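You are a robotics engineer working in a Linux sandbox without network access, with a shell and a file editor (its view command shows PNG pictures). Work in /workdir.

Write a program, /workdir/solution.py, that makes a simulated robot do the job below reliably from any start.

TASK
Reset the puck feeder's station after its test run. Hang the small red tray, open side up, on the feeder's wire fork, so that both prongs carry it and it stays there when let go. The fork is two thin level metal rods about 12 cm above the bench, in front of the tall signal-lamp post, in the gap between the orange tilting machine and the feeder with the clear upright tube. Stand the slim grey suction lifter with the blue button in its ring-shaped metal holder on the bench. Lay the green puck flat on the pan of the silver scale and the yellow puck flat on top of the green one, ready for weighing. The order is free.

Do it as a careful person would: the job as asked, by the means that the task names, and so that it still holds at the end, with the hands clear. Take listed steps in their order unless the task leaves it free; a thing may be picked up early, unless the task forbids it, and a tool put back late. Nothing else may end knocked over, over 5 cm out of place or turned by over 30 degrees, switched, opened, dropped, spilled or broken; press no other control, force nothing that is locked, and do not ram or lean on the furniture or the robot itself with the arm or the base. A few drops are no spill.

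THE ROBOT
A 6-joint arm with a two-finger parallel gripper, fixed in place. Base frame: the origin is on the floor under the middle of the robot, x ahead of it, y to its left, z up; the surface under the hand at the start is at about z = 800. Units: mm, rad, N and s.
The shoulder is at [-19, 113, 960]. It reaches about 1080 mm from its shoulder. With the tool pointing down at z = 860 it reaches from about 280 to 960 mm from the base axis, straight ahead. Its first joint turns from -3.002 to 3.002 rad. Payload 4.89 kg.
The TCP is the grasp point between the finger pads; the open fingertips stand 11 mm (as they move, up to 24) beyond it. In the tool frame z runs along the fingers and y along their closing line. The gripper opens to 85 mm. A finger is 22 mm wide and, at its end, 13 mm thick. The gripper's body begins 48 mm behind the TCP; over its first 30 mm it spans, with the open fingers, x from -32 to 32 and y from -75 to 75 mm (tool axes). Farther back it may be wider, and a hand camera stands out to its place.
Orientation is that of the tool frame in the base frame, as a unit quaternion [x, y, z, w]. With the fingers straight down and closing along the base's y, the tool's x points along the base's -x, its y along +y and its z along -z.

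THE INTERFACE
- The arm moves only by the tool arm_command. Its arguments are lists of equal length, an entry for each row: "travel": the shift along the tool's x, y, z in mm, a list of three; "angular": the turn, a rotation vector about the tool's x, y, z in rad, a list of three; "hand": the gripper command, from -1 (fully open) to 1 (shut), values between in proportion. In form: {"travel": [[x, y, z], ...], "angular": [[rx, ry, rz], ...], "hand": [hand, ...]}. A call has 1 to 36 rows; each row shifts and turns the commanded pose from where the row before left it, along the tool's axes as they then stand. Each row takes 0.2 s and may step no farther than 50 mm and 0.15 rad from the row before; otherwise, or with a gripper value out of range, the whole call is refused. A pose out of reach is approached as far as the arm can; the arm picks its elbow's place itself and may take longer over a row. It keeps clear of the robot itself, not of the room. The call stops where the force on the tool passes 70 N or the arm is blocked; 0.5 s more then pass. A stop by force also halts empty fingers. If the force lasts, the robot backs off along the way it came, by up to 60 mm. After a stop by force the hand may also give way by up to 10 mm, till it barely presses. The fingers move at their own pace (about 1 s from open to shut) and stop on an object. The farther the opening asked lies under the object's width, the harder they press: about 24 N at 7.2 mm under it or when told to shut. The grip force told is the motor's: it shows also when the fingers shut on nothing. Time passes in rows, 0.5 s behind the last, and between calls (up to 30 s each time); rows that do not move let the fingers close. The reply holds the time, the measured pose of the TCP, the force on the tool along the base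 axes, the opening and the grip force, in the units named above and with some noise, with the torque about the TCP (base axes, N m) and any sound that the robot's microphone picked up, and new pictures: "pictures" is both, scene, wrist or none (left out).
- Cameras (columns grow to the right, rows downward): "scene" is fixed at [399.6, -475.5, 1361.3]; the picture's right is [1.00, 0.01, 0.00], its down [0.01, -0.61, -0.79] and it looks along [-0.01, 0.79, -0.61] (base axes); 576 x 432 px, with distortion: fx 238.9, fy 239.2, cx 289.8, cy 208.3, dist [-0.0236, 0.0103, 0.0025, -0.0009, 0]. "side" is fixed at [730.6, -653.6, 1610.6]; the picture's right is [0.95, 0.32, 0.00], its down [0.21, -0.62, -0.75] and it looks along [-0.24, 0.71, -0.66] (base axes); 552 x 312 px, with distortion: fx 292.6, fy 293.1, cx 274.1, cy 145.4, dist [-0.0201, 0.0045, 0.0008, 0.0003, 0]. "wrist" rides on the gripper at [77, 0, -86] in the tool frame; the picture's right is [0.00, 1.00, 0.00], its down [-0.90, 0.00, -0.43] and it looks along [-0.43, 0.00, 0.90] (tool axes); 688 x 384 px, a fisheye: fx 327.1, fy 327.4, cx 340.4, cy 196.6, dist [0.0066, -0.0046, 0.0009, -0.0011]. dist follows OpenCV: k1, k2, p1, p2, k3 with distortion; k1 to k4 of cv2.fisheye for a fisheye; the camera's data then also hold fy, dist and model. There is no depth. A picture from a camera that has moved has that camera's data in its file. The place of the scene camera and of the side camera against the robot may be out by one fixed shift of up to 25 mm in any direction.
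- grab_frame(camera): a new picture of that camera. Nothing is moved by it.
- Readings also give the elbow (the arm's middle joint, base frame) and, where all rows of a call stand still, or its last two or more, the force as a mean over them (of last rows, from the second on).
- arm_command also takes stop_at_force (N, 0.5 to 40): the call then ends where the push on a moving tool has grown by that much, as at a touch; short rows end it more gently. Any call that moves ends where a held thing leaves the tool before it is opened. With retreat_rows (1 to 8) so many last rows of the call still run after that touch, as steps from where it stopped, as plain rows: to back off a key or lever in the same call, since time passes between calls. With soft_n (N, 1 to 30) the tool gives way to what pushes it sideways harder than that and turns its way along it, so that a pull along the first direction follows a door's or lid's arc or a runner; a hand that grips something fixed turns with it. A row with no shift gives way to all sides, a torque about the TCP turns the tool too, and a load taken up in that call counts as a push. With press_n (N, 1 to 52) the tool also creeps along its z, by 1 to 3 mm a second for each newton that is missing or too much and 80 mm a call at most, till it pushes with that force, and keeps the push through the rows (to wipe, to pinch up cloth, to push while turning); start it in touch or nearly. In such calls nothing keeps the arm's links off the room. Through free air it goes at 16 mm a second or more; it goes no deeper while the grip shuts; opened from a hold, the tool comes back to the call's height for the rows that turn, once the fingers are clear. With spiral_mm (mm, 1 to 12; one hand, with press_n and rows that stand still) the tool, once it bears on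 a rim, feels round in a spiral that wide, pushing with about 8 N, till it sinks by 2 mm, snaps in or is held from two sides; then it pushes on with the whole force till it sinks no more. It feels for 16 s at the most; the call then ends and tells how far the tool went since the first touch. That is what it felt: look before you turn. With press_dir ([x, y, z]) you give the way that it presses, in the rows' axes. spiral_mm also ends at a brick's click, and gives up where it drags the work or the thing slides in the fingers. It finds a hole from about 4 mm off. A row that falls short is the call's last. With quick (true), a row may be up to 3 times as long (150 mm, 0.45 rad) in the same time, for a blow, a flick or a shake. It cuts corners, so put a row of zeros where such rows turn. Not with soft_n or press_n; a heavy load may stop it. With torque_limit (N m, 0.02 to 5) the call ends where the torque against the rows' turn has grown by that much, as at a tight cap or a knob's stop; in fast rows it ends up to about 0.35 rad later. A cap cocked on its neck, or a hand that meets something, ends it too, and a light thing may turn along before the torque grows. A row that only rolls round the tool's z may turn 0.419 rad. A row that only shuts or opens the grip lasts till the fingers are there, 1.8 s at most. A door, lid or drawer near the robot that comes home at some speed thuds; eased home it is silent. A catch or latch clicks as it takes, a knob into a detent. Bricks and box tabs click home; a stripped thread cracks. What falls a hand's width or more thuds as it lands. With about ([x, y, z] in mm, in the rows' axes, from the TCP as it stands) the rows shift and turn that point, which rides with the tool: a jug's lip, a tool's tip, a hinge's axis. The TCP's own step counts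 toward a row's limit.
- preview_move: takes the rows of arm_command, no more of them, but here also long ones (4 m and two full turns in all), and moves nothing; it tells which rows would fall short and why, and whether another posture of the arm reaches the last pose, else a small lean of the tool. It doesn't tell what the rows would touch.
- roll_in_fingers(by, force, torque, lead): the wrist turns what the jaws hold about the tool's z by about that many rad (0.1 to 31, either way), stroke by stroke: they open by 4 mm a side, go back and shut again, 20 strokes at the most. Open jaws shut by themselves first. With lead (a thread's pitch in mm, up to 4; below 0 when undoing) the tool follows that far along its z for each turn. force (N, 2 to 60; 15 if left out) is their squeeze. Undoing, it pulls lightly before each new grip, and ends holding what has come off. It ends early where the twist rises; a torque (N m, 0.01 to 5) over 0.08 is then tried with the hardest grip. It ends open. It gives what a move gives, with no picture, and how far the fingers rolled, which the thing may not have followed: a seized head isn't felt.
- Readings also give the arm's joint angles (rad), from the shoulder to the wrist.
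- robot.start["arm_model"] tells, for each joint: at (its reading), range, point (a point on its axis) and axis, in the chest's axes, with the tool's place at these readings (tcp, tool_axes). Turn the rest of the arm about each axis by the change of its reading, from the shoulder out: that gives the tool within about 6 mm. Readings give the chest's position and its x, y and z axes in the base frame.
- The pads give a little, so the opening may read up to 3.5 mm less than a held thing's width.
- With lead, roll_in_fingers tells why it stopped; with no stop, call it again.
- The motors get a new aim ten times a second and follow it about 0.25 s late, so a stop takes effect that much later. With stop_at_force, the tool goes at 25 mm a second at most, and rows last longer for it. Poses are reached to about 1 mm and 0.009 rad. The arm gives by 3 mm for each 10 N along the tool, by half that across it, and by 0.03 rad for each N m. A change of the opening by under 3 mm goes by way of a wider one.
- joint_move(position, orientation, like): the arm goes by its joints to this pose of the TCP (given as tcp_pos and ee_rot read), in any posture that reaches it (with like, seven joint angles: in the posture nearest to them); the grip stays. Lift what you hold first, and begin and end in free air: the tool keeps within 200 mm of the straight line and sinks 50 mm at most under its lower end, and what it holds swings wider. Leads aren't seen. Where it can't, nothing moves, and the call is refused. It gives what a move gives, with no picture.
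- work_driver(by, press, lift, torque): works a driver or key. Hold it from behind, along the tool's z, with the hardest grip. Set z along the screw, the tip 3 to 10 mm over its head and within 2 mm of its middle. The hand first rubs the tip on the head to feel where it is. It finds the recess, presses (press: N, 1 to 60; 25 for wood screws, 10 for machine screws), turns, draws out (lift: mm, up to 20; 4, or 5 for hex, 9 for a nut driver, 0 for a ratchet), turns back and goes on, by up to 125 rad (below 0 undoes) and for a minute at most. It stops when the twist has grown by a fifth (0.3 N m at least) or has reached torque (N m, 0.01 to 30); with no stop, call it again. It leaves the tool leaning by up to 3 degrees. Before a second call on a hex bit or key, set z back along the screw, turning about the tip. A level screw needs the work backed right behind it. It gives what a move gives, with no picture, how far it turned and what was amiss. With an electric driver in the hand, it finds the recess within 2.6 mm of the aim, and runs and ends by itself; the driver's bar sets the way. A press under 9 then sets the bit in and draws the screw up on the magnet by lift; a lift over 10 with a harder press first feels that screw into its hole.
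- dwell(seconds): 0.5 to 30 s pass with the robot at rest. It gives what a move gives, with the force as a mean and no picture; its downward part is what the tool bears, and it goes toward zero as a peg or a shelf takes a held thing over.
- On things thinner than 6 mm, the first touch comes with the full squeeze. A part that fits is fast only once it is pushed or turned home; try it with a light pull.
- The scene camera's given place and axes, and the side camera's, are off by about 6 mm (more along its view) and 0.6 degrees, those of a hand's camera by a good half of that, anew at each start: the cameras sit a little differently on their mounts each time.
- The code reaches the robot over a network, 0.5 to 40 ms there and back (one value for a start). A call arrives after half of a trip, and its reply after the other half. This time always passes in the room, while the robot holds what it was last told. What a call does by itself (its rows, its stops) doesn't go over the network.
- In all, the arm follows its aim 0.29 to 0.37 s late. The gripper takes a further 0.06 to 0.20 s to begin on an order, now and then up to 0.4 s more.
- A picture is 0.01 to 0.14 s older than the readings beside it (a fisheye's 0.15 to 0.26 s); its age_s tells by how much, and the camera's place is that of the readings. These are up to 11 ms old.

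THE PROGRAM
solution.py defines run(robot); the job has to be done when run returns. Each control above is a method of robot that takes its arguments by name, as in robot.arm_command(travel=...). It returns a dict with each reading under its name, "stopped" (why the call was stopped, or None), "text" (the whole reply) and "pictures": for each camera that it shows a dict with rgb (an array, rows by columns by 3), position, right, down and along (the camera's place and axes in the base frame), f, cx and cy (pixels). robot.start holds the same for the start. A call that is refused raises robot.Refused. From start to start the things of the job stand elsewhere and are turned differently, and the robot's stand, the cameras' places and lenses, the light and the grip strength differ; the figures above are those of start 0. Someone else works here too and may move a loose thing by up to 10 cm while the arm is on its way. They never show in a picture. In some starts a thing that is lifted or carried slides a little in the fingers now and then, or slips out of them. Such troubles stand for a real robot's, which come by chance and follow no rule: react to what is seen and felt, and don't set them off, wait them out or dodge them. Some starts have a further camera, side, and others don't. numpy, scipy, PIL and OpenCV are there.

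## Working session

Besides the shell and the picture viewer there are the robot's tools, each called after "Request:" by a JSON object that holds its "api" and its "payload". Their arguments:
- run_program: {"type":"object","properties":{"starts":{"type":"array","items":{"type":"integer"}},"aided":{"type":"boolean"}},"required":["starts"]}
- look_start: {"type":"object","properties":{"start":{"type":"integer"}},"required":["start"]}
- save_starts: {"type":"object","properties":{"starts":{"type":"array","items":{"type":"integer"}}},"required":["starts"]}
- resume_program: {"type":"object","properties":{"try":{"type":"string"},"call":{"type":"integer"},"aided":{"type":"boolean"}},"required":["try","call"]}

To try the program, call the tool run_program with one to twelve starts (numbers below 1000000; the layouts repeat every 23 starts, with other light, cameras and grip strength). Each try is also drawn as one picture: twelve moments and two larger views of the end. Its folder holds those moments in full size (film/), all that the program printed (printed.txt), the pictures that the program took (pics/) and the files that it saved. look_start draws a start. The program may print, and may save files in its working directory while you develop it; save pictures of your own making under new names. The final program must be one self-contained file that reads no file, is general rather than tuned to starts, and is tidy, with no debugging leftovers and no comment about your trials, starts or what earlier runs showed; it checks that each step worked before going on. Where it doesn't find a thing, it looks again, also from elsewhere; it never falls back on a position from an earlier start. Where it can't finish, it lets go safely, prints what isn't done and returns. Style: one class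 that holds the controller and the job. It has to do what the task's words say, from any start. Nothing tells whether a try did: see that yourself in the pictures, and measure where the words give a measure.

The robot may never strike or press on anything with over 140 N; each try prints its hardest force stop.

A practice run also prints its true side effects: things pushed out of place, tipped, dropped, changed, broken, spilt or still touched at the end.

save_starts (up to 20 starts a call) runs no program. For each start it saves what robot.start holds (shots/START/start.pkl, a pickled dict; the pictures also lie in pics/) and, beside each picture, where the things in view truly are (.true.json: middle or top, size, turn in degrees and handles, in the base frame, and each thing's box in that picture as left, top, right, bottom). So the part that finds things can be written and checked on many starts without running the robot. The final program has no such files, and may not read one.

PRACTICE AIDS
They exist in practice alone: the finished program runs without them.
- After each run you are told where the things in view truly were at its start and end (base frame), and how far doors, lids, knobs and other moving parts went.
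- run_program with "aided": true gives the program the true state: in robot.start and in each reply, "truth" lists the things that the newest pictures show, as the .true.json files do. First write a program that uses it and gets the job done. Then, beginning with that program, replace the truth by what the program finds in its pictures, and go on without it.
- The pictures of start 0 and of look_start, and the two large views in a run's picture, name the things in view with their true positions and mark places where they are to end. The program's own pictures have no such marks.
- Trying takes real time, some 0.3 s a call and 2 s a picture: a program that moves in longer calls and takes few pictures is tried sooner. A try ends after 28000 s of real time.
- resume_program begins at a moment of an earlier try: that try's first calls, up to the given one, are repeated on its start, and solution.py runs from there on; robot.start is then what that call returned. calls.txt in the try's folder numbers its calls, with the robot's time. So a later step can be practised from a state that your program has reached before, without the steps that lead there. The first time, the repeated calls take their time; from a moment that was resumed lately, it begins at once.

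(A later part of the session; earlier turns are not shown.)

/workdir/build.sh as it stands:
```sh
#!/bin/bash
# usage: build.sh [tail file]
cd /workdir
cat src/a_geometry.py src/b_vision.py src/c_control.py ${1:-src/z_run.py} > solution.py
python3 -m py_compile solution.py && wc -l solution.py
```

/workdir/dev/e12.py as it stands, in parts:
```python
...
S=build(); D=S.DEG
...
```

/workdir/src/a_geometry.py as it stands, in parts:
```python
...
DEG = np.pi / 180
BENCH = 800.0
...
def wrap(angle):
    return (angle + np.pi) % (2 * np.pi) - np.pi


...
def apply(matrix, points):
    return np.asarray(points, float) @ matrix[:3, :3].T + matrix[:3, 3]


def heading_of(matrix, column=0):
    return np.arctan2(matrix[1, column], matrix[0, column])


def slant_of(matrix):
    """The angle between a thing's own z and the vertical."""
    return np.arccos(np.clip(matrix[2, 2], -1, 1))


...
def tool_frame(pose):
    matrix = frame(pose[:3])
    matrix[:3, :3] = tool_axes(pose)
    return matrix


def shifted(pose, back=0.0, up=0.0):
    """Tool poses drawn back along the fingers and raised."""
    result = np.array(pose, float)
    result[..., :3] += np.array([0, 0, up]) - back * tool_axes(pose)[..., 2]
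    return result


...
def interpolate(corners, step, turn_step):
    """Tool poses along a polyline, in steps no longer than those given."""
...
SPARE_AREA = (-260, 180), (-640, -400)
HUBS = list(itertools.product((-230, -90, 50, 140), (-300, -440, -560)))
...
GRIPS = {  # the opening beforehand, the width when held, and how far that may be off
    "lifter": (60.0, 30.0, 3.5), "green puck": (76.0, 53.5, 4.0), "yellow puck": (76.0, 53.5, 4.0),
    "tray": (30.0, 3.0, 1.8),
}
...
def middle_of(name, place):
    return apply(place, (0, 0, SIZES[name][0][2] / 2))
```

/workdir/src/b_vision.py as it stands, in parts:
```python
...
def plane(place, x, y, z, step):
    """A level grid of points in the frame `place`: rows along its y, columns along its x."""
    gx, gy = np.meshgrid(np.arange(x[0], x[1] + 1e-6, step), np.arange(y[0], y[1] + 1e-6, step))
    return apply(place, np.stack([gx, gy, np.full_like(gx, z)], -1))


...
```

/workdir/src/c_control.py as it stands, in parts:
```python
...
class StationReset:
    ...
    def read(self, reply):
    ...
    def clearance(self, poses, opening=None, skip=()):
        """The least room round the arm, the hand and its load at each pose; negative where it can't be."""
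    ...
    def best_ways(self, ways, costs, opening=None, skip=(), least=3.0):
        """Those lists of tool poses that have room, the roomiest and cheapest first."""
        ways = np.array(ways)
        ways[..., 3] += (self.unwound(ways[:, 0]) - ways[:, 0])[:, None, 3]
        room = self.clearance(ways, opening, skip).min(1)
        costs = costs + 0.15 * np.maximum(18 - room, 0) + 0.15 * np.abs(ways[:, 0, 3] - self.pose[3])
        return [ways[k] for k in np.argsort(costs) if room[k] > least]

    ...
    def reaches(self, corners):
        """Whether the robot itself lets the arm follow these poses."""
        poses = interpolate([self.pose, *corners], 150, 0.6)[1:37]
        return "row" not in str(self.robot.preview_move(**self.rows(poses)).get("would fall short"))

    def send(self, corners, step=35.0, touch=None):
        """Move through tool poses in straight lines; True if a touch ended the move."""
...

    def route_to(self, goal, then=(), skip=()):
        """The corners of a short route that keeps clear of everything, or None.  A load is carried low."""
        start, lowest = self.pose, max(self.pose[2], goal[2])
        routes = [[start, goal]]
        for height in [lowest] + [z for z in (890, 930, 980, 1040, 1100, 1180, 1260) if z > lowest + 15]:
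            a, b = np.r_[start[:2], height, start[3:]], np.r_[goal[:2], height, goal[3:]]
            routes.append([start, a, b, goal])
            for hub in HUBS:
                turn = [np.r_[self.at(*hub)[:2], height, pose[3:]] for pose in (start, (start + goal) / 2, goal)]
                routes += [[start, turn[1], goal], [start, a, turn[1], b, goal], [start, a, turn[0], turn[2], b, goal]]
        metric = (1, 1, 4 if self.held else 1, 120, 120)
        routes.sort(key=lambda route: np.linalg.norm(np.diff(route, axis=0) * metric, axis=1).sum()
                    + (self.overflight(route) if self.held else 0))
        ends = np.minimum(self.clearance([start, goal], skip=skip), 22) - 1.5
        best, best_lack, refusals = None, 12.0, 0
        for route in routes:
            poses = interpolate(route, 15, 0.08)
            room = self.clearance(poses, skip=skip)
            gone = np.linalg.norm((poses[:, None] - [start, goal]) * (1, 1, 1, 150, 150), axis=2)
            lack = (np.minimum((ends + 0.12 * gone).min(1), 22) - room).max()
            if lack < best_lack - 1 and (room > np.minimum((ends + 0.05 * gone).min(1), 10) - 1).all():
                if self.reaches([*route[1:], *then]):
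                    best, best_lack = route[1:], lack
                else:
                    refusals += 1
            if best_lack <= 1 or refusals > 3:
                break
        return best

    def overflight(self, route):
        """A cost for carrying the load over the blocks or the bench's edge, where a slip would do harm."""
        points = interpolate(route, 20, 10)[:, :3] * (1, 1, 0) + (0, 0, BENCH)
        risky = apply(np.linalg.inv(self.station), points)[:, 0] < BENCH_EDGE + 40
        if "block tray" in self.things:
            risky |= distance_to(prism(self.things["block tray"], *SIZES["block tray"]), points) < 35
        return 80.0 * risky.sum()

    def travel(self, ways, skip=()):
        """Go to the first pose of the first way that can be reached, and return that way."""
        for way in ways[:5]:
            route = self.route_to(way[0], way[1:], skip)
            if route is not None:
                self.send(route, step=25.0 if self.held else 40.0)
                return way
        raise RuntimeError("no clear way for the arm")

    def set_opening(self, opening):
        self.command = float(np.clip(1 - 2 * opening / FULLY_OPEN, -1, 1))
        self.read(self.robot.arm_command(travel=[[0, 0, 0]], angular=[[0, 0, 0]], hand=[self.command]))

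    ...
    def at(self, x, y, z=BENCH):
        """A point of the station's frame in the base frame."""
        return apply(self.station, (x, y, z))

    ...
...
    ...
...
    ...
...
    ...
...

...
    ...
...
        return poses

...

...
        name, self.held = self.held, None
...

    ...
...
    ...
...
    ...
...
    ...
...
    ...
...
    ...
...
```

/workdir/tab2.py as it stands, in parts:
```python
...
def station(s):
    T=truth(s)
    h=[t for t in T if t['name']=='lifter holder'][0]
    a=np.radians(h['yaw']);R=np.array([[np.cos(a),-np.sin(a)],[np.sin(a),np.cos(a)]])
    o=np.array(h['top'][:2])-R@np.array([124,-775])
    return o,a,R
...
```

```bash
        """Place the station's frame by the ring of the holder; False if that doesn't show."""
        ring, plainness = holder_ring(shots, rough, reach, step)
        if plainness > 0.13:
            self.station = frame((ring - apply(rough, HOLDER_AT)) * (1, 1, 0)) @ rough
        return plainness > 0.13

    def map_station(self):
        """Find the station, correct the hand camera's mounting and note where the loose things are."""
        far = self.find_station()
        near = self.survey(SURVEY)
        self.white = white_level(far + near)
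        for shot in far + near:
            shot.white, shot.layers = self.white, {}
        self.mount = mount_error(far + near)
        for shot in far + near:
            shot.camera = shot.given @ self.mount
        turn = wrap(2 * (slot_heading(far + near) - heading_of(self.station))) / 2
        if not self.pin_station(near, self.station @ frame(turn=(0, 0, turn)), 50, 0.5):
            self.station = None
            raise RuntimeError("the lifter's holder was not found")
        for name in SIZES:
            self.note(name, far + near)

    def find_fork(self):
        shots = []
        for shot in self.fork_views():
            shots.append(shot)
            offset = prong_offset(shots, self.station) if len(shots) > 1 else None
            if offset is not None:
                self.fork = self.at(offset, 0, PRONG_TOP)
                return
        raise RuntimeError("the fork was not found")

    def note(self, name, shots, near=None):
        """Note where these pictures show a thing, anywhere or near a point; False if they don't."""
        area = self.station, *WORK_AREA
        if near is not None:
            reach = 130 + max(SIZES[name][0][:2]) * 0.7
            area = frame(near * (1, 1, 0), (0, 0, heading_of(self.station))), (-reach, reach), (-reach, reach)
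        place = find_thing(shots, name, area, self.things.get(name) if len(shots) == 1 else None)
        if place is not None:
            self.things[name] = place
        return place is not None

    def locate(self, *names):
        """Look at things that lie together from two sides; if one isn't there, search the whole bench."""
        missing = list(names)
        if names[0] in self.things:
            middle = middle_of(names[0], self.things[names[0]])
            self.set_opening(FULLY_OPEN)
            if np.linalg.norm((middle - self.at(0, 0))[:2]) < 110:
                shots = list(itertools.islice(self.fork_views(), 2))
            else:
                shots = [self.look_at(middle, 310, self.pose[3], 22 * DEG)]
                side = -1 if self.pose[3] > np.arctan2(middle[1], middle[0]) else 1
                shots.append(self.look_at(middle, 310, self.pose[3] + side * 65 * DEG, 32 * DEG))
            missing = [name for name in names if len(shots) < 2 or not self.note(name, shots, middle)]
        for views in (SURVEY, WIDE_SURVEY):
            if missing:
                for name in missing:
                    self.things.pop(name, None)
                shots = self.survey(views)
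                seen = [name for name in SIZES if self.note(name, shots)]
                missing = [name for name in missing if name not in seen]
        if missing:
            raise RuntimeError(f"the {missing[0]} was not found")

    def measure_grip(self):
        """See how the load sits in the fingers, in which it may have slid or turned; returns the picture."""
        shot, best, best_share = self.snap(), None, 0.3
        spread = (4, 0.7, 4, 0.01, 0.08, 0.01)
        for turn, slide in itertools.product((0, 0.15, -0.15, 0.35, -0.35), (0, 9)):
            sunk = frame((0, 0, -slide)) @ self.tool @ frame(turn=(0, turn, 0)) @ self.in_hand
            place, share = fit_outline([shot], self.held, sunk, self.tool, spread)
            if share > best_share:
                best, best_share = place, share + 0.02
            if best_share > (0.55 if self.held == "lifter" else 0.85):
                break
        if best is None:
            raise RuntimeError(f"the {self.held} doesn't sit in the fingers as it should")
        self.in_hand = np.linalg.inv(self.tool) @ best
        return shot

    # ------------------------------------------------------------ taking and setting down

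    def grasps(self, name, place, for_fork=False):
        """Ways (hover, lifted, grip) to take a thing that lies at `place`, and what each costs."""
        around, width = np.arange(0, 360, 15) * DEG, GRIPS[name][1]
        if name == "tray":
            length, across, height = TRAY_SIZE
            if for_fork:
                liked, leans, depth = FORK_LEAN, FORK_LEAN + np.array([0, -2]) * DEG, 13
                spots = [(0, -27, (TRAY_WALL - across) / 2), (np.pi, 27, (across - TRAY_WALL) / 2)]
            else:
                liked, leans, depth = 10 * DEG, np.arange(-20, 41, 10) * DEG, 19
                spots = [(turn, 0, side * (across - TRAY_WALL) / 2) for turn in (0, np.pi) for side in (-1, 1)]
                spots += [(turn * np.pi / 2, side * (length - TRAY_WALL) / 2, 0) for turn in (-1, 1) for side in (-1, 1)]
            grips = np.concatenate([aimed(apply(place, (x, y, height - depth)), [heading_of(place) + turn], leans,
                                          finger_reach(width)) for turn, x, y in spots])
        elif name != "lifter":
            liked, leans = 0.0, np.arange(-30, 41, 10) * DEG
            grips = aimed(apply(place, (0, 0, 11)), around, leans, short_of(11, width, leans))
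        elif slant_of(place) < 45 * DEG:
            liked = 25 * DEG
            grips = aimed(apply(place, (0, 0, LIFTER_GRIP)), around, np.arange(5, 46, 10) * DEG)
        else:
            liked, leans = -45 * DEG, np.array([-55, -45, -35, -25]) * DEG
            grips = aimed(apply(place, (0, 0, LIFTER_GRIP - 14)), [heading_of(place, 2)], leans,
                          short_of(LIFTER_RADIUS, width, leans))
        ways = np.stack([shifted(grips, 75), shifted(grips, 38), grips], 1)
        return ways, 2 * np.abs(grips[:, 4] - liked)

    def plan_grasp(self, name, for_fork=False):
        place = self.things[name]
        below = [other for other in ("scale", "green puck") if place[2, 3] > BENCH + 10 and name != "lifter"]
        return self.best_ways(*self.grasps(name, place, for_fork), GRIPS[name][0], (name, *below))

    def pick(self, name, for_fork=False):
        """Take a thing, with a last look from just above it in case it has been moved."""
        opening, width, slack = GRIPS[name]
        for _ in range(4):
            ways = self.plan_grasp(name, for_fork)
            if not ways:
                raise RuntimeError(f"no room to take the {name}")
            self.set_opening(opening)
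            way, planned = self.travel(ways), self.things[name]
            if not self.note(name, [self.snap()], middle_of(name, planned)):
                self.locate(name)
                continue
            ways = self.plan_grasp(name, for_fork)
            change = [np.linalg.norm((other[-1] - way[-1]) * (1, 1, 1, 100, 200)) for other in ways]
            if min(change, default=np.inf) < 18:
                break
        else:
            raise RuntimeError(f"the {name} didn't stay in view")
        hover, lifted, grip = ways[int(np.argmin(change))]
        if self.send([lifted], touch=5):
            self.send([hover])
            raise RuntimeError(f"something is in the way of the {name}")
        self.trim(lifted)
        blocked = self.send([grip], step=4.0, touch=4)
        if not blocked:
            self.trim(grip)
            self.set_opening(0)
        if blocked or abs(self.opening - width) > slack:
            self.set_opening(opening)
            self.send([hover])
            raise RuntimeError(f"the fingers missed the {name}")
        self.held, self.in_hand = name, np.linalg.inv(self.tool) @ self.things[name]
        self.send([shifted(grip, up=4), lifted], step=8.0)

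    def holding_at(self, point, headings, tilt=0.0):
        """Tool poses that hold the load upright, or tilted a little, with its underside at this point."""
        up = self.in_hand[:3, 2]
        poses = aimed(point, headings, np.arctan2(-up[0], -up[2]) + np.atleast_1d(tilt))
        poses[:, :3] -= tool_axes(poses) @ self.in_hand[:3, 3]
        return poses

    def lower(self, seat, slack=5.0):
        """Lower the load till something carries it; True if that is at the height of `seat`."""
        touched = self.send([shifted(seat, up=-slack - 2)], step=1.5, touch=3)
        return touched and abs(self.pose[2] - seat[2]) < slack

    def release(self, skip=()):
        """Open the fingers a little and draw them back along their own line."""
        name, self.held = self.held, None
        self.things[name] = self.tool @ self.in_hand
        self.set_opening(self.opening + (13 if name == "tray" else 20))
        self.back_off((name, *skip))

    def back_off(self, skip):
        backs = shifted(np.tile(self.pose, (7, 1)), np.arange(0, 70, 10)[:, None])
        room = self.clearance(backs, skip=skip)
        free = np.logical_and.accumulate(room > min(room[0], 6) - 3)
        self.send([backs[max(free.sum() - 1, 3)]], step=6.0, touch=4)

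    def deliver(self, plan, skip, look_for=None):
        """Bring the load along a way (entry, over, seat) from `plan`, feel it seated and let go."""
        self.travel(plan())
        for nudge in ((0, 0), (0, 0), (3, 0), (-3, 0), (0, 3), (0, -3)):
            shot = self.measure_grip()
            if look_for:
                self.note(look_for, [shot], middle_of(look_for, self.things[look_for]))
            ways = [way + np.r_[apply(frame(turn=(0, 0, way[0, 3])), (*nudge, 0)), 0, 0] for way in plan()[:5]]
            entry, over, seat = self.travel(ways, skip)
            self.trim(entry)
            if not self.send([over], step=5.0, touch=4):
                self.trim(over)
                if self.lower(seat):
                    return self.release(skip)
                self.send([over], step=5.0)
            self.send([entry], step=8.0)
        raise RuntimeError(f"the {self.held} could not be seated")

    def set_aside(self, for_fork=False):
        """Set the load down on a free spot of the bench; a tray, if wanted, so that it can go to the fork."""
        name, ways, costs = self.held, [], []
        for point in plane(self.station, *SPARE_AREA, BENCH, 40.0).reshape(-1, 3):
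            seats = self.holding_at(point, self.pose[3] + np.arange(-6, 6) * 30 * DEG)
            ways += [[shifted(seat, up=45), shifted(seat, up=20), seat] for seat in seats]
            costs += [np.linalg.norm(point[:2] - self.pose[:2]) / 200] * len(seats)
        ways = self.best_ways(ways, np.array(costs), least=12)

        def serves(way):
            later, _ = self.grasps(name, tool_frame(way[-1]) @ self.in_hand, True)
            self.held = None
            found = self.best_ways(later, 0, GRIPS[name][0], (name,), least=15)
            self.held = name
            return bool(found)

        _, _, seat = self.travel(list(itertools.islice(filter(serves, ways), 5)) if for_fork else ways)
        self.send([shifted(seat, up=20)], step=5.0, touch=3) or self.lower(seat, slack=15)
        self.release()

    # ------------------------------------------------------------ the job

    def goal(self, name):
        """Where the middle of a thing's underside belongs."""
        if name == "lifter":
            return self.at(*HOLDER_AT[:2], BENCH + SEAT_HEIGHT)
        if name == "tray":
            return self.fork
        if name == "green puck":
            return apply(self.things["scale"], (0, PAN_OFFSET, SCALE_SIZE[2]))
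        return apply(self.things["green puck"], (0, 0, PUCK_HEIGHT))

    def is_done(self, name):
        """Whether a thing was last seen where it belongs."""
        needs = {"green puck": "scale" in self.things, "tray": self.fork is not None,
                 "yellow puck": name == "yellow puck" and self.is_done("green puck")}
        if name not in self.things or name == self.held or not needs.get(name, True):
            return False
        place = self.things[name]
        off = place[:3, 3] - self.goal(name)
        sideways, slant = {"lifter": (9, 14), "tray": (11, 7), "green puck": (22, 7), "yellow puck": (7, 7)}[name]
        askew = name == "tray" and abs(np.cos(heading_of(place) - heading_of(self.station))) > np.sin(9 * DEG)
        return np.hypot(*off[:2]) < sideways and abs(off[2]) < 5 and slant_of(place) < slant * DEG and not askew

    def seat_lifter(self):
        def plan():
            seats = self.holding_at(self.goal("lifter"), self.pose[3] + np.arange(-12, 12) * 15 * DEG)
            ways = np.stack([shifted(seats, up=70), shifted(seats, up=38), seats], 1)
            return self.best_ways(ways, 0, skip=skip, least=8)

        skip = "holder", "holder foot"
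        self.pick("lifter")
        self.deliver(plan, skip)
        self.locate("lifter")

    def hang_tray(self):
        def plan():
            along = self.station[:3, 1]
            twist = wrap(heading_of(self.tool @ self.in_hand) - self.pose[3])
            ways, costs = [], []
            for turn, tilt, x, y in itertools.product((2, 4, 6), (-3, -1.5, 0, 1.5, 3), (0, 3, 6), (0, -3)):
                heading = heading_of(self.station) + (90 + turn) * DEG - wrap(2 * twist) / 2
                seat, = self.holding_at(self.fork + self.station[:3, :3] @ (x, y, 0), [heading], tilt * DEG)
                over = shifted(seat, up=PRONG_TIP_RISE + 6 + abs(tilt))
                entry = over + np.r_[12 * self.station[:3, 0] - 140 * along, 0, 0]
                ways.append([entry, over, seat])
                costs.append(0.04 * turn + 0.12 * abs(tilt) + 0.04 * x - 0.05 * y)
            return self.best_ways(ways, np.array(costs))

        if self.fork is None:
            self.find_fork()
        if not self.plan_grasp("tray", for_fork=True):
            self.pick("tray")
            self.set_aside(for_fork=True)
        self.pick("tray", for_fork=True)
        self.deliver(plan, ())
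        self.locate("tray")

    def lay_puck(self, name):
        def plan():
            seats = self.holding_at(self.goal(name), self.pose[3] + np.arange(-12, 12) * 15 * DEG)
            ahead = 45 * np.c_[np.cos(seats[:, 3]), np.sin(seats[:, 3]), np.zeros((len(seats), 3))]
            ways = np.stack([shifted(seats, up=28) + ahead * (name == "yellow puck"), shifted(seats, up=9), seats], 1)
            return self.best_ways(ways, 0, skip=skip, least=8)

        skip = "scale", "green puck"
        if name == "green puck":
            if "scale" not in self.things:
                self.locate("scale")
            self.clear_yellow_puck()
        elif not self.is_done("green puck"):
            raise RuntimeError("the green puck has to lie on the pan first")
        self.pick(name)
        self.deliver(plan, skip, "green puck" if name == "yellow puck" else None)
        self.locate(name, "scale")

    def clear_yellow_puck(self):
        """Take the yellow puck away if it lies on the green one or on the pan's middle."""
        if "yellow puck" in self.things:
            yellow = self.things["yellow puck"][:3, 3]
            on_green = np.linalg.norm(yellow - self.goal("yellow puck")) < 40 and yellow[2] > BENCH + 10
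            if on_green or np.linalg.norm((yellow - self.goal("green puck"))[:2]) < 62:
                self.pick("yellow puck")
                self.set_aside()

    def let_go(self):
        """After trouble: set down what is still held and get the fingers clear."""
        with contextlib.suppress(RuntimeError):
            if self.held:
                self.set_aside()
            else:
                self.back_off(tuple(GRIPS))

    def attempt(self, action, *arguments):
        try:
            action(*arguments)
            return True
        except (RuntimeError, self.robot.Refused) as trouble:
            print(f"trouble: {trouble}")
            if self.station is not None:
                self.let_go()
            return False

    def run(self):
        steps = {"lifter": self.seat_lifter, "tray": self.hang_tray,
                 "green puck": lambda: self.lay_puck("green puck"), "yellow puck": lambda: self.lay_puck("yellow puck")}
        if any(self.attempt(self.map_station) for _ in range(3)):
            unsure = {name for name in steps if name not in self.things}
            for _ in range(6):
                for name, step in steps.items():
                    for _ in range(2):
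                        if name in unsure and self.attempt(self.locate, name):
                            unsure.remove(name)
                        if name not in unsure and not self.is_done(name) and not self.attempt(step):
                            unsure.add(name)
                if not unsure and all(map(self.is_done, steps)):
                    break
            self.attempt(self.park)
        undone = [name for name in steps if self.station is None or not self.is_done(name)]
        print("not done: " + ", ".join(undone) if undone else "done")

    def park(self):
        self.look_at(self.at(-20, -520), 480, heading_of(self.station), 10 * DEG)
        self.set_opening(FULLY_OPEN)
E
cat > src/z_run.py <<'E'


def run(robot):
    StationReset(robot).run()
E
python3 - <<'E'
p='/workdir/src/a_geometry.py'; s=open(p).read()
s=s.replace("import itertools","import contextlib\nimport itertools")
s=s.replace("WORK_AREA =","BENCH_EDGE = -365.0\nWORK_AREA =")
s=s.replace("PRONG_X, PRONG_TOP, PRONG_TIP_Y, PRONG_TIP_RISE = 29.0, 925.0, -68.0, 5.0","PRONG_X, PRONG_TOP, PRONG_TIP_RISE = 29.0, 925.0, 6.0\nFORK_LEAN = 38 * DEG  # at which the hand fits between the cradle's flange and the feeder's head")
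s=s.replace("SCALE_SIZE, PAN_OFFSET","LIFTER_GRIP = 103.0\nSCALE_SIZE, PAN_OFFSET",1)
open(p,'w').write(s)
E
./build.sh
cat > dev/e12.py <<'E'
# kinematic dry run of all layouts with true poses
import sys,time; sys.path.insert(0,'dev')
from lib import *
S=build(); D=S.DEG
np.set_printoptions(suppress=True,linewidth=200)
def setup(n):
    j=fake(S,n); T=tab2.truth(n); a=S.heading_of(j.station); pk=['green puck','yellow puck']
    for t in T:
        c=t.get('centre',t.get('top')); P=lambda yaw:S.frame((c[0],c[1],800),(0,0,yaw*D))
        if t['name']=='catch tray': j.things['tray']=P(t['yaw']+90)
        if t['name']=='suction lifter': j.things['lifter']=P(0)
        if t['name']=='puck': j.things[pk.pop()]=P(0)
        if t['name']=='bench scale pan':
            j.things['scale']=P(t['yaw'])@S.frame((0,-18,0)); j.things['block tray']=P(t['yaw'])@S.frame((235,-38,0))
    j.fork=j.at(0,0,925); j.log=[]; j.pose=np.r_[j.at(-250,-660,1100),a,0]; j.tool=S.tool_frame(j.pose)
    def send(c,step=35,touch=None):
        j.pose=np.array(c[-1]); j.tool=S.tool_frame(j.pose); return False
    j.send=send
    def so(o): j.opening=o if o>0 else S.GRIPS[j.cur][1]
    j.set_opening=so; j.snap=lambda:None; j.note=lambda *a:True; j.measure_grip=lambda:None; j.find_fork=lambda:None
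    j.lower=lambda seat,slack=5:(send([seat]),True)[1]
    pick=j.pick
    def pk_(name,for_fork=False):
        j.cur=name; pick(name,for_fork); j.log.append('%s l%d'%(name[:2],round(j.pose[4]/D)))
    j.pick=pk_
    rt=j.route_to
    def rt_(g,then=(),skip=()):
        r=rt(g,then,skip)
        if j.held and r is not None and np.linalg.norm(g[:3]-j.pose[:3])>20: j.log.append('z%d/o%d'%(max(p[2] for p in r),j.overflight([j.pose,*r])/80))
        if r is None: j.log.append('NOROUTE')
        return r
    j.route_to=rt_
    rel=j.release
    def rel_(skip=()):
        j.log.append('c%d'%j.clearance([j.pose],skip=skip)[0]); rel(skip)
    j.release=rel_
    class Refused(Exception): pass
    j.robot.Refused=Refused; j.map_station=lambda:None
    return j
if __name__=='__main__':
  for n in map(int,sys.argv[1:]) if len(sys.argv)>1 else range(23):
    j=setup(n); t=time.time(); print(n,len(j.things),end=' '); j.run(); print('   ',' '.join(j.log),'%.0fs'%(time.time()-t))
E
python3 dev/e12.py 2>&1 | tail -80
```

```text
1201 solution.py
0 6 done
    li l25 z1040/o0 c39 tr l10 z884/o0 c56 tr l38 z1180/o0 c9 gr l0 z980/o0 c62 ye l0 z889/o0 c82 15s
1 6 done
    li l25 z1040/o0 c40 tr l38 z1100/o0 c9 gr l10 z870/o0 c63 ye l30 z891/o0 c52 6s
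2 6 done
    li l25 z1040/o0 c39 tr l38 z977/o0 c11 gr l10 z870/o0 c63 ye l0 z889/o0 c82 4s
3 6 done
    li l25 z1040/o0 c45 tr l38 z980/o0 c9 gr l10 z870/o0 c63 ye l20 z891/o0 c82 5s
4 6 done
    li l25 z1040/o0 c40 tr l10 z884/o0 c20 tr l36 z978/o0 c9 gr l0 z869/o0 c62 ye l0 z889/o0 c82 7s
5 6 done
    li l25 z1040/o0 c66 tr l38 z1040/o7 c11 gr l0 z869/o2 c62 ye l0 z889/o0 c82 9s
6 6 done
    li l25 z1040/o0 c39 tr l38 z977/o0 c10 gr l10 z870/o0 c63 ye l0 z889/o0 c82 5s
7 6 done
    li l25 z1040/o0 c75 tr l10 z884/o0 c34 tr l38 z977/o0 c11 gr l10 z870/o0 c63 ye l0 z889/o0 c82 7s
8 6 done
    li l25 z1040/o2 c59 tr l38 z980/o0 c9 gr l10 z870/o0 c63 ye l0 z889/o0 c68 5s
9 6 done
    li l25 z1040/o0 c47 tr l38 z980/o0 c9 gr l0 z869/o1 c62 ye l0 z889/o0 c71 5s
10 6 done
    li l25 z1040/o0 c45 tr l38 z977/o0 c9 gr l10 z870/o0 c40 ye l0 z889/o0 c24 4s
11 6 done
    li l25 z1040/o0 c39 tr l38 z977/o0 c13 gr l10 z870/o0 c63 ye l0 z889/o0 c82 4s
12 6 done
    li l25 z1040/o0 c40 tr l38 z977/o0 c9 gr l10 z870/o0 c30 ye l0 z889/o0 c29 4s
13 6 done
    li l25 z1040/o0 c81 tr l10 z1180/o19 c18 tr l38 z1180/o17 c8 gr l0 z869/o0 c62 ye l10 z890/o1 c83 22s
14 6 done
    li l25 z1040/o0 c81 tr l0 z884/o0 c25 tr l38 z977/o0 c9 gr l20 z871/o3 c62 ye l-10 z890/o3 c74 9s
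15 6 done
    li l25 z1040/o0 c39 tr l38 z977/o0 c9 gr l0 z869/o0 c23 ye l20 z891/o0 c52 4s
16 6 done
    li l25 z1040/o0 c72 tr l38 z977/o0 c11 gr l0 z869/o0 c49 ye l20 z891/o0 c39 4s
17 6 done
    li l25 z1040/o0 c60 tr l36 z978/o0 c8 gr l20 z871/o0 c22 ye l10 z890/o0 c30 4s
18 6 done
    li l25 z1040/o0 c39 tr l38 z977/o0 c9 gr l10 z870/o0 c59 ye l0 z889/o0 c50 4s
19 6 done
    li l25 z1040/o0 c65 tr l38 z980/o0 c9 gr l10 z870/o0 c47 ye l20 z891/o0 c28 4s
20 6 done
    li l25 z1040/o0 c39 tr l38 z980/o0 c9 gr l0 z869/o0 c62 ye l0 z889/o0 c82 4s
21 6 done
    li l25 z1040/o0 c66 tr l38 z977/o0 c10 gr l20 z871/o0 c18 ye l-10 z890/o0 c20 5s
22 6 done
    li l25 z1040/o0 c39 tr l38 z977/o0 c9 gr l10 z870/o0 c63 ye l0 z889/o0 c73 5s
```

```bash
cd /workdir; python3 - <<'E'
p='src/c_control.py'; s=open(p).read()
old=s[s.index('    def route_to('):s.index('    def overflight(')]
new='''    def routes(self, start, goal, skip=(), ceiling=np.inf):
        """The corners of routes that keep clear of everything, the shortest first.  A load is carried low."""
        lowest, routes = max(start[2], goal[2]), [[start, goal]]
        for height in lowest + np.array([0, 25, 60, 120, 200, 300, 400]):
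            a, b = np.r_[start[:2], height, start[3:]], np.r_[goal[:2], height, goal[3:]]
            routes.append([start, a, b, goal])
            for hub in HUBS:
                turn = [np.r_[self.at(*hub)[:2], height, pose[3:]] for pose in (start, (start + goal) / 2, goal)]
                routes += [[start, turn[1], goal], [start, a, turn[1], b, goal], [start, a, turn[0], turn[2], b, goal]]
        metric = (1, 1, 4 if self.held else 1, 120, 120)
        routes = [route for route in routes if max(corner[2] for corner in route) <= ceiling]
        routes.sort(key=lambda route: np.linalg.norm(np.diff(route, axis=0) * metric, axis=1).sum()
                    + (self.overflight(route) if self.held else 0))
        ends, tight = np.minimum(self.clearance([start, goal], skip=skip), 20) - 3, []
        for route in routes:
            poses = interpolate(route, 15, 0.08)
            room = self.clearance(poses, skip=skip)
            gone = np.linalg.norm((poses[:, None] - [start, goal]) * (1, 1, 1, 150, 150), axis=2)
            if (room > np.minimum((ends + 0.06 * gone).min(1), 20)).all():
                yield route[1:]
            elif (room > np.minimum((ends + 0.02 * gone).min(1), 8)).all():
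                tight.append(route[1:])
        yield from tight

'''
s=s.replace(old,new)
s=s.replace('''            route = self.route_to(way[0], way[1:], skip)
            if route is not None:
                self.send(route, step=25.0 if self.held else 40.0)
                return way
''','''            for route in itertools.islice(self.routes(self.pose, way[0], skip), 4):
                if self.reaches([*route, *way[1:]]):
                    self.send(route, step=25.0 if self.held else 40.0)
                    return way
''')
old=s[s.index('    def plan_grasp('):s.index('    def pick(')]
new='''    def plan_grasp(self, name, for_fork=False):
        place = self.things[name]
        if for_fork:
            return self.fork_grasps(place)
        below = [other for other in ("scale", "green puck") if place[2, 3] > BENCH + 10 and name != "lifter"]
        return self.best_ways(*self.grasps(name, place), GRIPS[name][0], (name, *below))

    def fork_grasps(self, place, least=3.0):
        """Leaning ways to take the tray from `place` that let it go on to the fork by a low route."""
        now, found = (self.held, self.in_hand), []
        self.held = None
        for way in self.best_ways(*self.grasps("tray", place, True), GRIPS["tray"][0], ("tray",), least):
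            self.held, self.in_hand = "tray", np.linalg.inv(tool_frame(way[-1])) @ place
            for entry, _, _ in self.fork_ways()[:1]:
                route = next(self.routes(way[1], entry, ceiling=entry[2] + 30), None)
                if route is not None and self.overflight([way[1], *route]) < 200:
                    found.append(way)
        self.held, self.in_hand = now
        return found

    def fork_ways(self):
        """Ways (entry, over, seat) to slide the held tray in above the prongs and lower it onto them."""
        across, along = self.station[:3, 0], self.station[:3, 1]
        twist = wrap(2 * heading_of(tool_frame((0, 0, 0, 0, FORK_LEAN)) @ self.in_hand)) / 2
        ways, costs = [], []
        for turn, tilt, x, y in itertools.product((2, 4, 6), (-3, -1.5, 0, 1.5, 3), (0, 3, 6), (0, -3)):
            heading = heading_of(self.station) + (90 + turn) * DEG - twist
            seat, = self.holding_at(self.fork + x * across + y * along, [heading], tilt * DEG)
            over = shifted(seat, up=PRONG_TIP_RISE + 5 + abs(tilt))
            ways.append([over + np.r_[12 * across - 140 * along, 0, 0], over, seat])
            costs.append(0.04 * turn + 0.12 * abs(tilt) + 0.04 * x - 0.05 * y)
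        return self.best_ways(ways, np.array(costs))

'''
s=s.replace(old,new)
old=s[s.index('    def set_aside('):s.index('    # ------------------------------------------------------------ the job')]
new='''    def set_aside(self, for_fork=False):
        """Set the load down on a free spot of the bench; the tray, if asked, so that it can go to the fork."""
        points = plane(self.station, *SPARE_AREA, BENCH, 40.0).reshape(-1, 3)
        seats = np.concatenate([self.holding_at(point, self.pose[3] + np.arange(-8, 9) * 20 * DEG) for point in points])
        costs = np.linalg.norm(seats[:, :2] - self.pose[:2], axis=1) / 300
        if for_fork:
            twist = heading_of(self.tool @ self.in_hand) - self.pose[3]
            costs += 2 * np.abs(np.cos(seats[:, 3] + twist - heading_of(self.station)))
            costs += np.abs(apply(np.linalg.inv(self.station), seats[:, :3])[:, 0] - 60) / 120
        ways = self.best_ways(np.stack([shifted(seats, up=40), shifted(seats, up=15), seats], 1), costs, least=15)
        if for_fork:
            serving = (way for way in ways[:60] if self.fork_grasps(tool_frame(way[-1]) @ self.in_hand, least=10))
            ways = list(itertools.islice(serving, 2))
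        _, over, seat = self.travel(ways)
        if not self.send([over], step=4.0, touch=3):
            self.lower(seat, slack=12)
        self.release()

'''
s=s.replace(old,new)
old=s[s.index('    def hang_tray('):s.index('    def lay_puck(')]
new='''    def hang_tray(self):
        if self.fork is None:
            self.find_fork()
        if not self.plan_grasp("tray", for_fork=True):
            self.pick("tray")
            self.set_aside(for_fork=True)
        self.pick("tray", for_fork=True)
        self.deliver(self.fork_ways, ())
        self.locate("tray")

'''
s=s.replace(old,new)
open(p,'w').write(s)
p='dev/e12.py'; s=open(p).read()
old=s[s.index('    rt=j.route_to'):s.index('    rel=j.release')]
s=s.replace(old,'')
s=s.replace("        j.pose=np.array(c[-1]);","        if j.held and step==25 and np.linalg.norm(c[-1][:3]-j.pose[:3])>20: j.log.append('z%d/o%d'%(max(p[2] for p in c),j.overflight([j.pose,*c])/80))\n        j.pose=np.array(c[-1]);")
open(p,'w').write(s)
E
python3 dev/e12.py 2>&1 | tr -s ' ' | paste - - | tail -40
```

```text
0 6 done	 li l25 z981/o0 c39 tr l10 z879/o0 c42 tr l38 z979/o0 c9 gr l0 z869/o0 c62 ye l0 z889/o0 c82 10s
1 6 done	 li l25 z980/o0 c40 tr l38 z1099/o0 c9 gr l10 z870/o0 c63 ye l30 z891/o0 c52 21s
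2 6 done	 li l25 z980/o0 c39 tr l38 z976/o0 c10 gr l10 z870/o0 c63 ye l0 z889/o0 c82 22s
3 6 done	 li l25 z980/o0 c45 tr l38 z979/o0 c9 gr l10 z870/o0 c63 ye l20 z891/o0 c82 10s
4 6 done	 li l25 z981/o0 c40 tr l10 z879/o0 c56 tr l36 z977/o0 c9 gr l0 z869/o0 c62 ye l0 z889/o0 c82 10s
5 6 done	 li l25 z981/o0 c66 tr l38 z1004/o0 c9 gr l0 z869/o2 c62 ye l0 z889/o0 c82 22s
6 6 done	 li l25 z981/o0 c39 tr l38 z976/o0 c10 gr l10 z870/o0 c63 ye l0 z889/o0 c82 9s
7 6 done	 li l25 z981/o0 c75 tr l10 z879/o0 c25 tr l38 z976/o0 c11 gr l10 z870/o0 c63 ye l0 z889/o0 c82 9s
8 6 done	 li l25 z981/o1 c59 tr l38 z979/o0 c9 gr l10 z870/o0 c63 ye l0 z889/o0 c68 6s
9 6 done	 li l25 z981/o0 c47 tr l38 z979/o0 c9 gr l0 z869/o1 c62 ye l0 z889/o0 c71 20s
10 6 done	 li l25 z981/o0 c45 tr l38 z979/o0 c9 gr l10 z870/o0 c40 ye l0 z889/o0 c24 6s
11 6 done	 li l25 z981/o0 c39 tr l38 z976/o0 c13 gr l10 z870/o0 c63 ye l0 z889/o0 c82 6s
12 6 done	 li l25 z980/o0 c40 tr l38 z976/o0 c9 gr l10 z870/o0 c30 ye l0 z889/o0 c29 7s
13 6 done	 li l25 z980/o0 c81 tr l10 z1179/o19 c34 tr l38 z976/o0 c8 gr l0 z869/o0 c62 ye l10 z890/o1 c83 15s
14 6 done	 li l25 z981/o0 c81 tr l0 z879/o0 c40 tr l38 z976/o0 c9 gr l20 z871/o3 c62 ye l-10 z890/o3 c74 10s
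15 6 done	 li l25 z981/o0 c39 tr l38 z976/o0 c9 gr l0 z869/o0 c23 ye l20 z891/o0 c52 6s
16 6 done	 li l25 z981/o0 c72 tr l38 z979/o0 c9 gr l0 z869/o0 c49 ye l20 z891/o0 c39 6s
17 6 done	 li l25 z980/o0 c60 tr l38 z976/o0 c9 gr l20 z871/o0 c22 ye l10 z890/o0 c30 5s
18 6 done	 li l25 z981/o0 c39 tr l38 z976/o0 c9 gr l10 z870/o0 c59 ye l0 z889/o0 c50 5s
19 6 done	 li l25 z981/o0 c65 tr l38 z979/o0 c9 gr l10 z870/o0 c47 ye l20 z891/o0 c28 19s
20 6 done	 li l25 z981/o0 c39 tr l38 z979/o0 c9 gr l0 z869/o0 c62 ye l0 z889/o0 c82 17s
21 6 done	 li l25 z981/o0 c66 tr l38 z976/o0 c10 gr l20 z871/o0 c18 ye l-10 z890/o0 c20 6s
22 6 done	 li l25 z980/o0 c39 tr l38 z979/o0 c9 gr l10 z870/o0 c63 ye l0 z889/o0 c73 6s
```

```bash
cd /workdir; python3 - <<'E'
p='src/c_control.py'; s=open(p).read()
old=s[s.index('    def travel('):s.index('    def set_opening(')]
new='''    def travel(self, ways, skip=()):
        """Go to the first pose of the first way that can be reached, and return that way."""
        for rise, way in itertools.product((30, 400) if self.held else (400,), ways[:5]):
            for route in itertools.islice(self.routes(self.pose, way[0], rise, skip), 4):
                if self.reaches([*route, *way[1:]]):
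                    self.send(route, step=25.0 if self.held else 40.0)
                    return way
        raise RuntimeError("no clear way for the arm")

'''
s=s.replace(old,new)
s=s.replace("def routes(self, start, goal, skip=(), ceiling=np.inf):","def routes(self, start, goal, rise, skip=()):")
s=s.replace("for height in lowest + np.array([0, 25, 60, 120, 200, 300, 400]):","for height in [lowest + step for step in (0, 25, 60, 120, 200, 300, 400) if step <= rise]:")
s=s.replace("        routes = [route for route in routes if max(corner[2] for corner in route) <= ceiling]\n","")
s=s.replace("self.routes(way[1], entry, ceiling=entry[2] + 30)","self.routes(way[1], entry, 30)")
s=s.replace("ways = list(itertools.islice(serving, 2))","ways = list(itertools.islice(serving, 4))")
open(p,'w').write(s)
E
python3 - <<'E'
import sys; sys.path.insert(0,'dev'); sys.argv=['x']
from e12 import *
for n in (1,13):
    j=setup(n); send=j.send; inv=np.linalg.inv(j.station); a=S.heading_of(j.station)
    def sd(c,step=35,touch=None):
        if j.held=='tray' and step==25: print([np.r_[S.apply(inv,p[:3]),(p[3]-a)/D,p[4]/D].round().tolist() for p in [j.pose,*c]])
        return send(c,step,touch)
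    j.send=sd; print(np.round(S.apply(inv,j.things['tray'][:3,3])),(S.heading_of(j.things['tray'])-a)/D,S.apply(inv,j.arm.base)); j.run(); print(j.log)
E
```

```text
[ -63. -512.  800.] -148.00000000000003 [-568.96464556 -547.31161646  960.1       ]
[[-31.0, -441.0, 871.0, -148.0, 38.0], [-31.0, -441.0, 1004.0, -148.0, 38.0], [50.0, -560.0, 1004.0, -148.0, 38.0], [50.0, -560.0, 1004.0, 92.0, 36.0], [57.0, -182.0, 1004.0, 92.0, 36.0], [57.0, -182.0, 979.0, 92.0, 36.0]]
[[57.0, -182.0, 979.0, 92.0, 36.0], [57.0, -182.0, 979.0, 92.0, 36.0]]
done
['li l25', 'z980/o0', 'c40', 'tr l38', 'z1004/o0', 'c9', 'gr l10', 'z870/o0', 'c63', 'ye l30', 'z891/o0', 'c52']
[-302. -370.  800.] 14.000000000000007 [-718.8005725  -513.29978028  960.1       ]
[[-362.0, -374.0, 877.0, -76.0, 10.0], [-230.0, -560.0, 879.0, -36.0, 10.0], [20.0, -499.0, 879.0, 4.0, 10.0]]
[[68.0, -502.0, 871.0, 94.0, 38.0], [57.0, -180.0, 977.0, 92.0, 38.0]]
[[57.0, -180.0, 977.0, 92.0, 38.0], [57.0, -180.0, 977.0, 92.0, 38.0]]
done
['li l25', 'z980/o0', 'c81', 'tr l10', 'z879/o10', 'c34', 'tr l38', 'z976/o0', 'c8', 'gr l0', 'z869/o0', 'c62', 'ye l10', 'z890/o1', 'c83']
```

```bash
cd /workdir; cat > dev/log.py <<'E'


def run(robot):
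    import pickle,time,traceback
    np.set_printoptions(suppress=True,linewidth=220,precision=1)
    out=open('log.txt','w'); state=dict(truth=[],clock=0,n=0,rep=None,calls=0); metas=[]
    def log(*a): print('%4d %6.1f'%(state['calls'],state['clock']),*a,file=out,flush=True)
    class Rob:
        Refused=robot.Refused; start=robot.start
        def __getattr__(s,k):
            def f(**kw):
                r=getattr(robot,k)(**kw); state['calls']+=1
                if k=='grab_frame': state['truth']=r.get('truth') or []; state['n']+=1
                if 'clock' in r: state['clock']=r['clock']
                if 'wrist_force' in r:
                    state['rep']=r
                    extra=[l for l in r['text'].split('\n') if l.split(':')[0] not in('clock','tcp_pos','ee_rot','wrist_force','moment','width','finger_force','joint angles','elbow','chest position','chest axes',"joints allow a turn about the tool's z of")]
                    if extra or r['stopped']: log('   !',k,r['tcp_pos'],'F',r['wrist_force'],'w',r['width'],' | '.join(extra)[:220])
                if k=='preview_move' and 'row' in str(r.get('would fall short')): log('   preview',r['text'][-150:])
                return r
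            return f
    TN={'tray':'catch tray','lifter':'suction lifter','green puck':'puck','yellow puck':'puck','scale':'bench scale','block tray':'block tray'}
    def vs(name,P):
        c=apply(P,(0,0,64.5)) if name=='lifter' else middle_of(name,P)
        tt=[t for t in state['truth'] if t['name']==TN[name]]
        s='at %s slant %.1f'%(c,slant_of(P)/DEG)
        if tt:
            t=min(tt,key=lambda t:np.linalg.norm(t['centre']-c)); s+=' ERR %s true tilt %s'%(c-t['centre'],t.get('tilt'))
            if name=='tray': s+=' yawerr %.1f'%(wrap(2*(heading_of(P)-(t['yaw']+90)*DEG))/2/DEG)
        return s
    G=globals(); fo=G['fit_outline']; shares=[]
    def fo2(*a):
        r=fo(*a); shares.append(round(r[1],2)); return r
    G['fit_outline']=fo2
    class J(StationReset):
        def st(s,p=None):
            p=s.pose if p is None else p
            return np.r_[apply(np.linalg.inv(s.station),p[:3]),(p[3]-heading_of(s.station))/DEG,p[4]/DEG] if s.station is not None else p
        def snap(s):
            sh=super().snap(); sh.n=state['n']-1
            metas.append(dict({k:v for k,v in vars(sh).items() if k not in('rgb','layers','clear')},held=s.held,in_hand=s.in_hand,things=dict(s.things),truth=state['truth'],station=s.station))
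            return sh
        def note(s,name,shots,near=None):
            shares.clear(); r=super().note(name,shots,near)
            log('note',name,'pics',shots[0].n,'-',shots[-1].n,'shares',list(map(float,shares)),vs(name,s.things[name]) if r else 'NOT FOUND'); return r
        def measure_grip(s):
            shares.clear(); old=s.in_hand
            try: sh=super().measure_grip()
            finally: log('grip',s.held,'pic',state['n']-1,'shares',list(map(float,shares)))
            d=s.in_hand@np.linalg.inv(old)
            log('     moved',d[:3,3],Rotation.from_matrix(d[:3,:3]).as_rotvec()/DEG,vs(s.held,s.tool@s.in_hand),'| before:',vs(s.held,s.tool@old).split('ERR')[-1]); return sh
        def lower(s,seat,slack=5.0):
            r=super().lower(seat,slack); log('lower',r,'dz %.1f'%(s.pose[2]-seat[2]),s.st(),'F',state['rep']['wrist_force']); return r
        def pick(s,name,for_fork=False):
            log('PICK',name,for_fork); super().pick(name,for_fork); log('picked',s.st(),'w',s.opening,'F',state['rep']['wrist_force'],state['rep']['finger_force'])
        def release(s,skip=()):
            super().release(skip); log('released',s.st())
        def find_fork(s):
            super().find_fork(); tt=[t for t in state['truth'] if 'fork' in t['name']]; log('fork',s.fork,s.fork-tt[0]['top'] if tt else '','mount',s.mount[:3,3])
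        def attempt(s,action,*a):
            def act(*a):
                try: action(*a)
                except Exception as e: log('TROUBLE',e,s.st(),[f.name for f in traceback.extract_tb(e.__traceback__)][1:]); raise
            return super().attempt(act,*a)
    j=J(Rob())
    try: (G.get('main') or J.run)(j)
    finally:
        log('END cpu %.0f pics %d'%(time.process_time(),state['n'])); pickle.dump((metas,j.mount,j.white,j.station),open('metas.pkl','wb'))
E
./build.sh dev/log.py
```

```text
1272 solution.py
```

Request:
{"api": "run_program", "payload": {"starts": [2], "aided": true}}

```text
start 2: the program ran to its end; ended at 299 s after 209 calls; force stops 0; side effects: none; picture: runs/012_start2/film.png
truly, at the start (base frame, mm): catch tray middle [504.0, -85.0, 817.0], turned 105.0 degrees; tray fork under the feeder outlet top [661.0, 455.0, 925.0], turned 0.0 degrees; suction lifter middle [708.0, -209.0, 864.0], turned 88.0 degrees; lifter holder top [785.0, -320.0, 842.0], turned 0.0 degrees; puck middle [761.0, -127.0, 810.0], turned -44.0 degrees; bench scale pan top [395.0, -339.0, 818.0], turned 0.0 degrees; puck middle [755.0, 168.0, 810.0], turned 124.0 degrees; lifter button middle [708.0, -209.0, 931.0], slid to -0.0 (shut 0.0, open 2.0); square block middle [570.0, -347.0, 814.0], turned 11.0 degrees; bench scale middle [395.0, -357.0, 809.0], turned 0.0 degrees; square block middle [630.0, -347.0, 814.0], turned -3.0 degrees; square block middle [570.0, -409.0, 814.0], turned 5.0 degrees; bench scale tare button middle [450.0, -443.0, 819.0], slid to -0.0 (shut 0.0, open 2.0); block tray middle [630.0, -377.0, 808.0], turned -1.0 degrees; square block middle [630.0, -409.0, 814.0], turned -8.0 degrees; square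 block middle [690.0, -347.0, 814.0], turned 6.0 degrees
truly, at the end (base frame, mm): catch tray middle [660.0, 451.0, 942.0], turned -178.0 degrees; tray fork under the feeder outlet top [661.0, 455.0, 925.0], turned 0.0 degrees; suction lifter middle [787.0, -321.0, 872.0], turned 89.0 degrees; lifter holder top [785.0, -320.0, 842.0], turned 0.0 degrees; puck middle [395.0, -336.0, 828.0], turned -43.0 degrees; bench scale pan top [395.0, -339.0, 818.0], turned 0.0 degrees; puck middle [394.0, -336.0, 848.0], turned 122.0 degrees; lifter button middle [787.0, -321.0, 939.0], slid to -0.0 (shut 0.0, open 2.0); orange cradle middle [524.0, 319.0, 1057.0], turned to 41.0 degrees (shut -45.0, open 45.0); box middle [1016.0, -30.0, 996.0], turned 1.0 degrees
truly, parts that move: lifter button slides from 0 (shut) to 2 (open) mm: -0 at the start, -0 to -0 on the way, -0 at the end; bench scale tare button slides from 0 (shut) to 2 (open) mm: -0 at the start, -0 to -0 on the way, -0 at the end; orange cradle turns from -45 (shut) to 45 (open) degrees: 41 at the start, 41 to 41 on the way, 41 at the end; pendant feed key slides from 0 (shut) to 2 (open) mm: -0 at the start, -0 to -0 on the way, -0 at the end; scan key slides from 0 (shut) to 2 (open) mm: -0 at the start, -0 to -0 on the way, -0 at the end; mode switch turns from -35 (shut) to 35 (open) degrees: 35 at the start, 35 to 35 on the way, 35 at the end; clear key slides from 0 (shut) to 2 (open) mm: -0 at the start, -0 to -0 on the way, -0 at the end; pusher slides from 0 (shut) to 78 (open) mm: 0 at the start, 0 to 0 on the way, 0 at the end
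done
```

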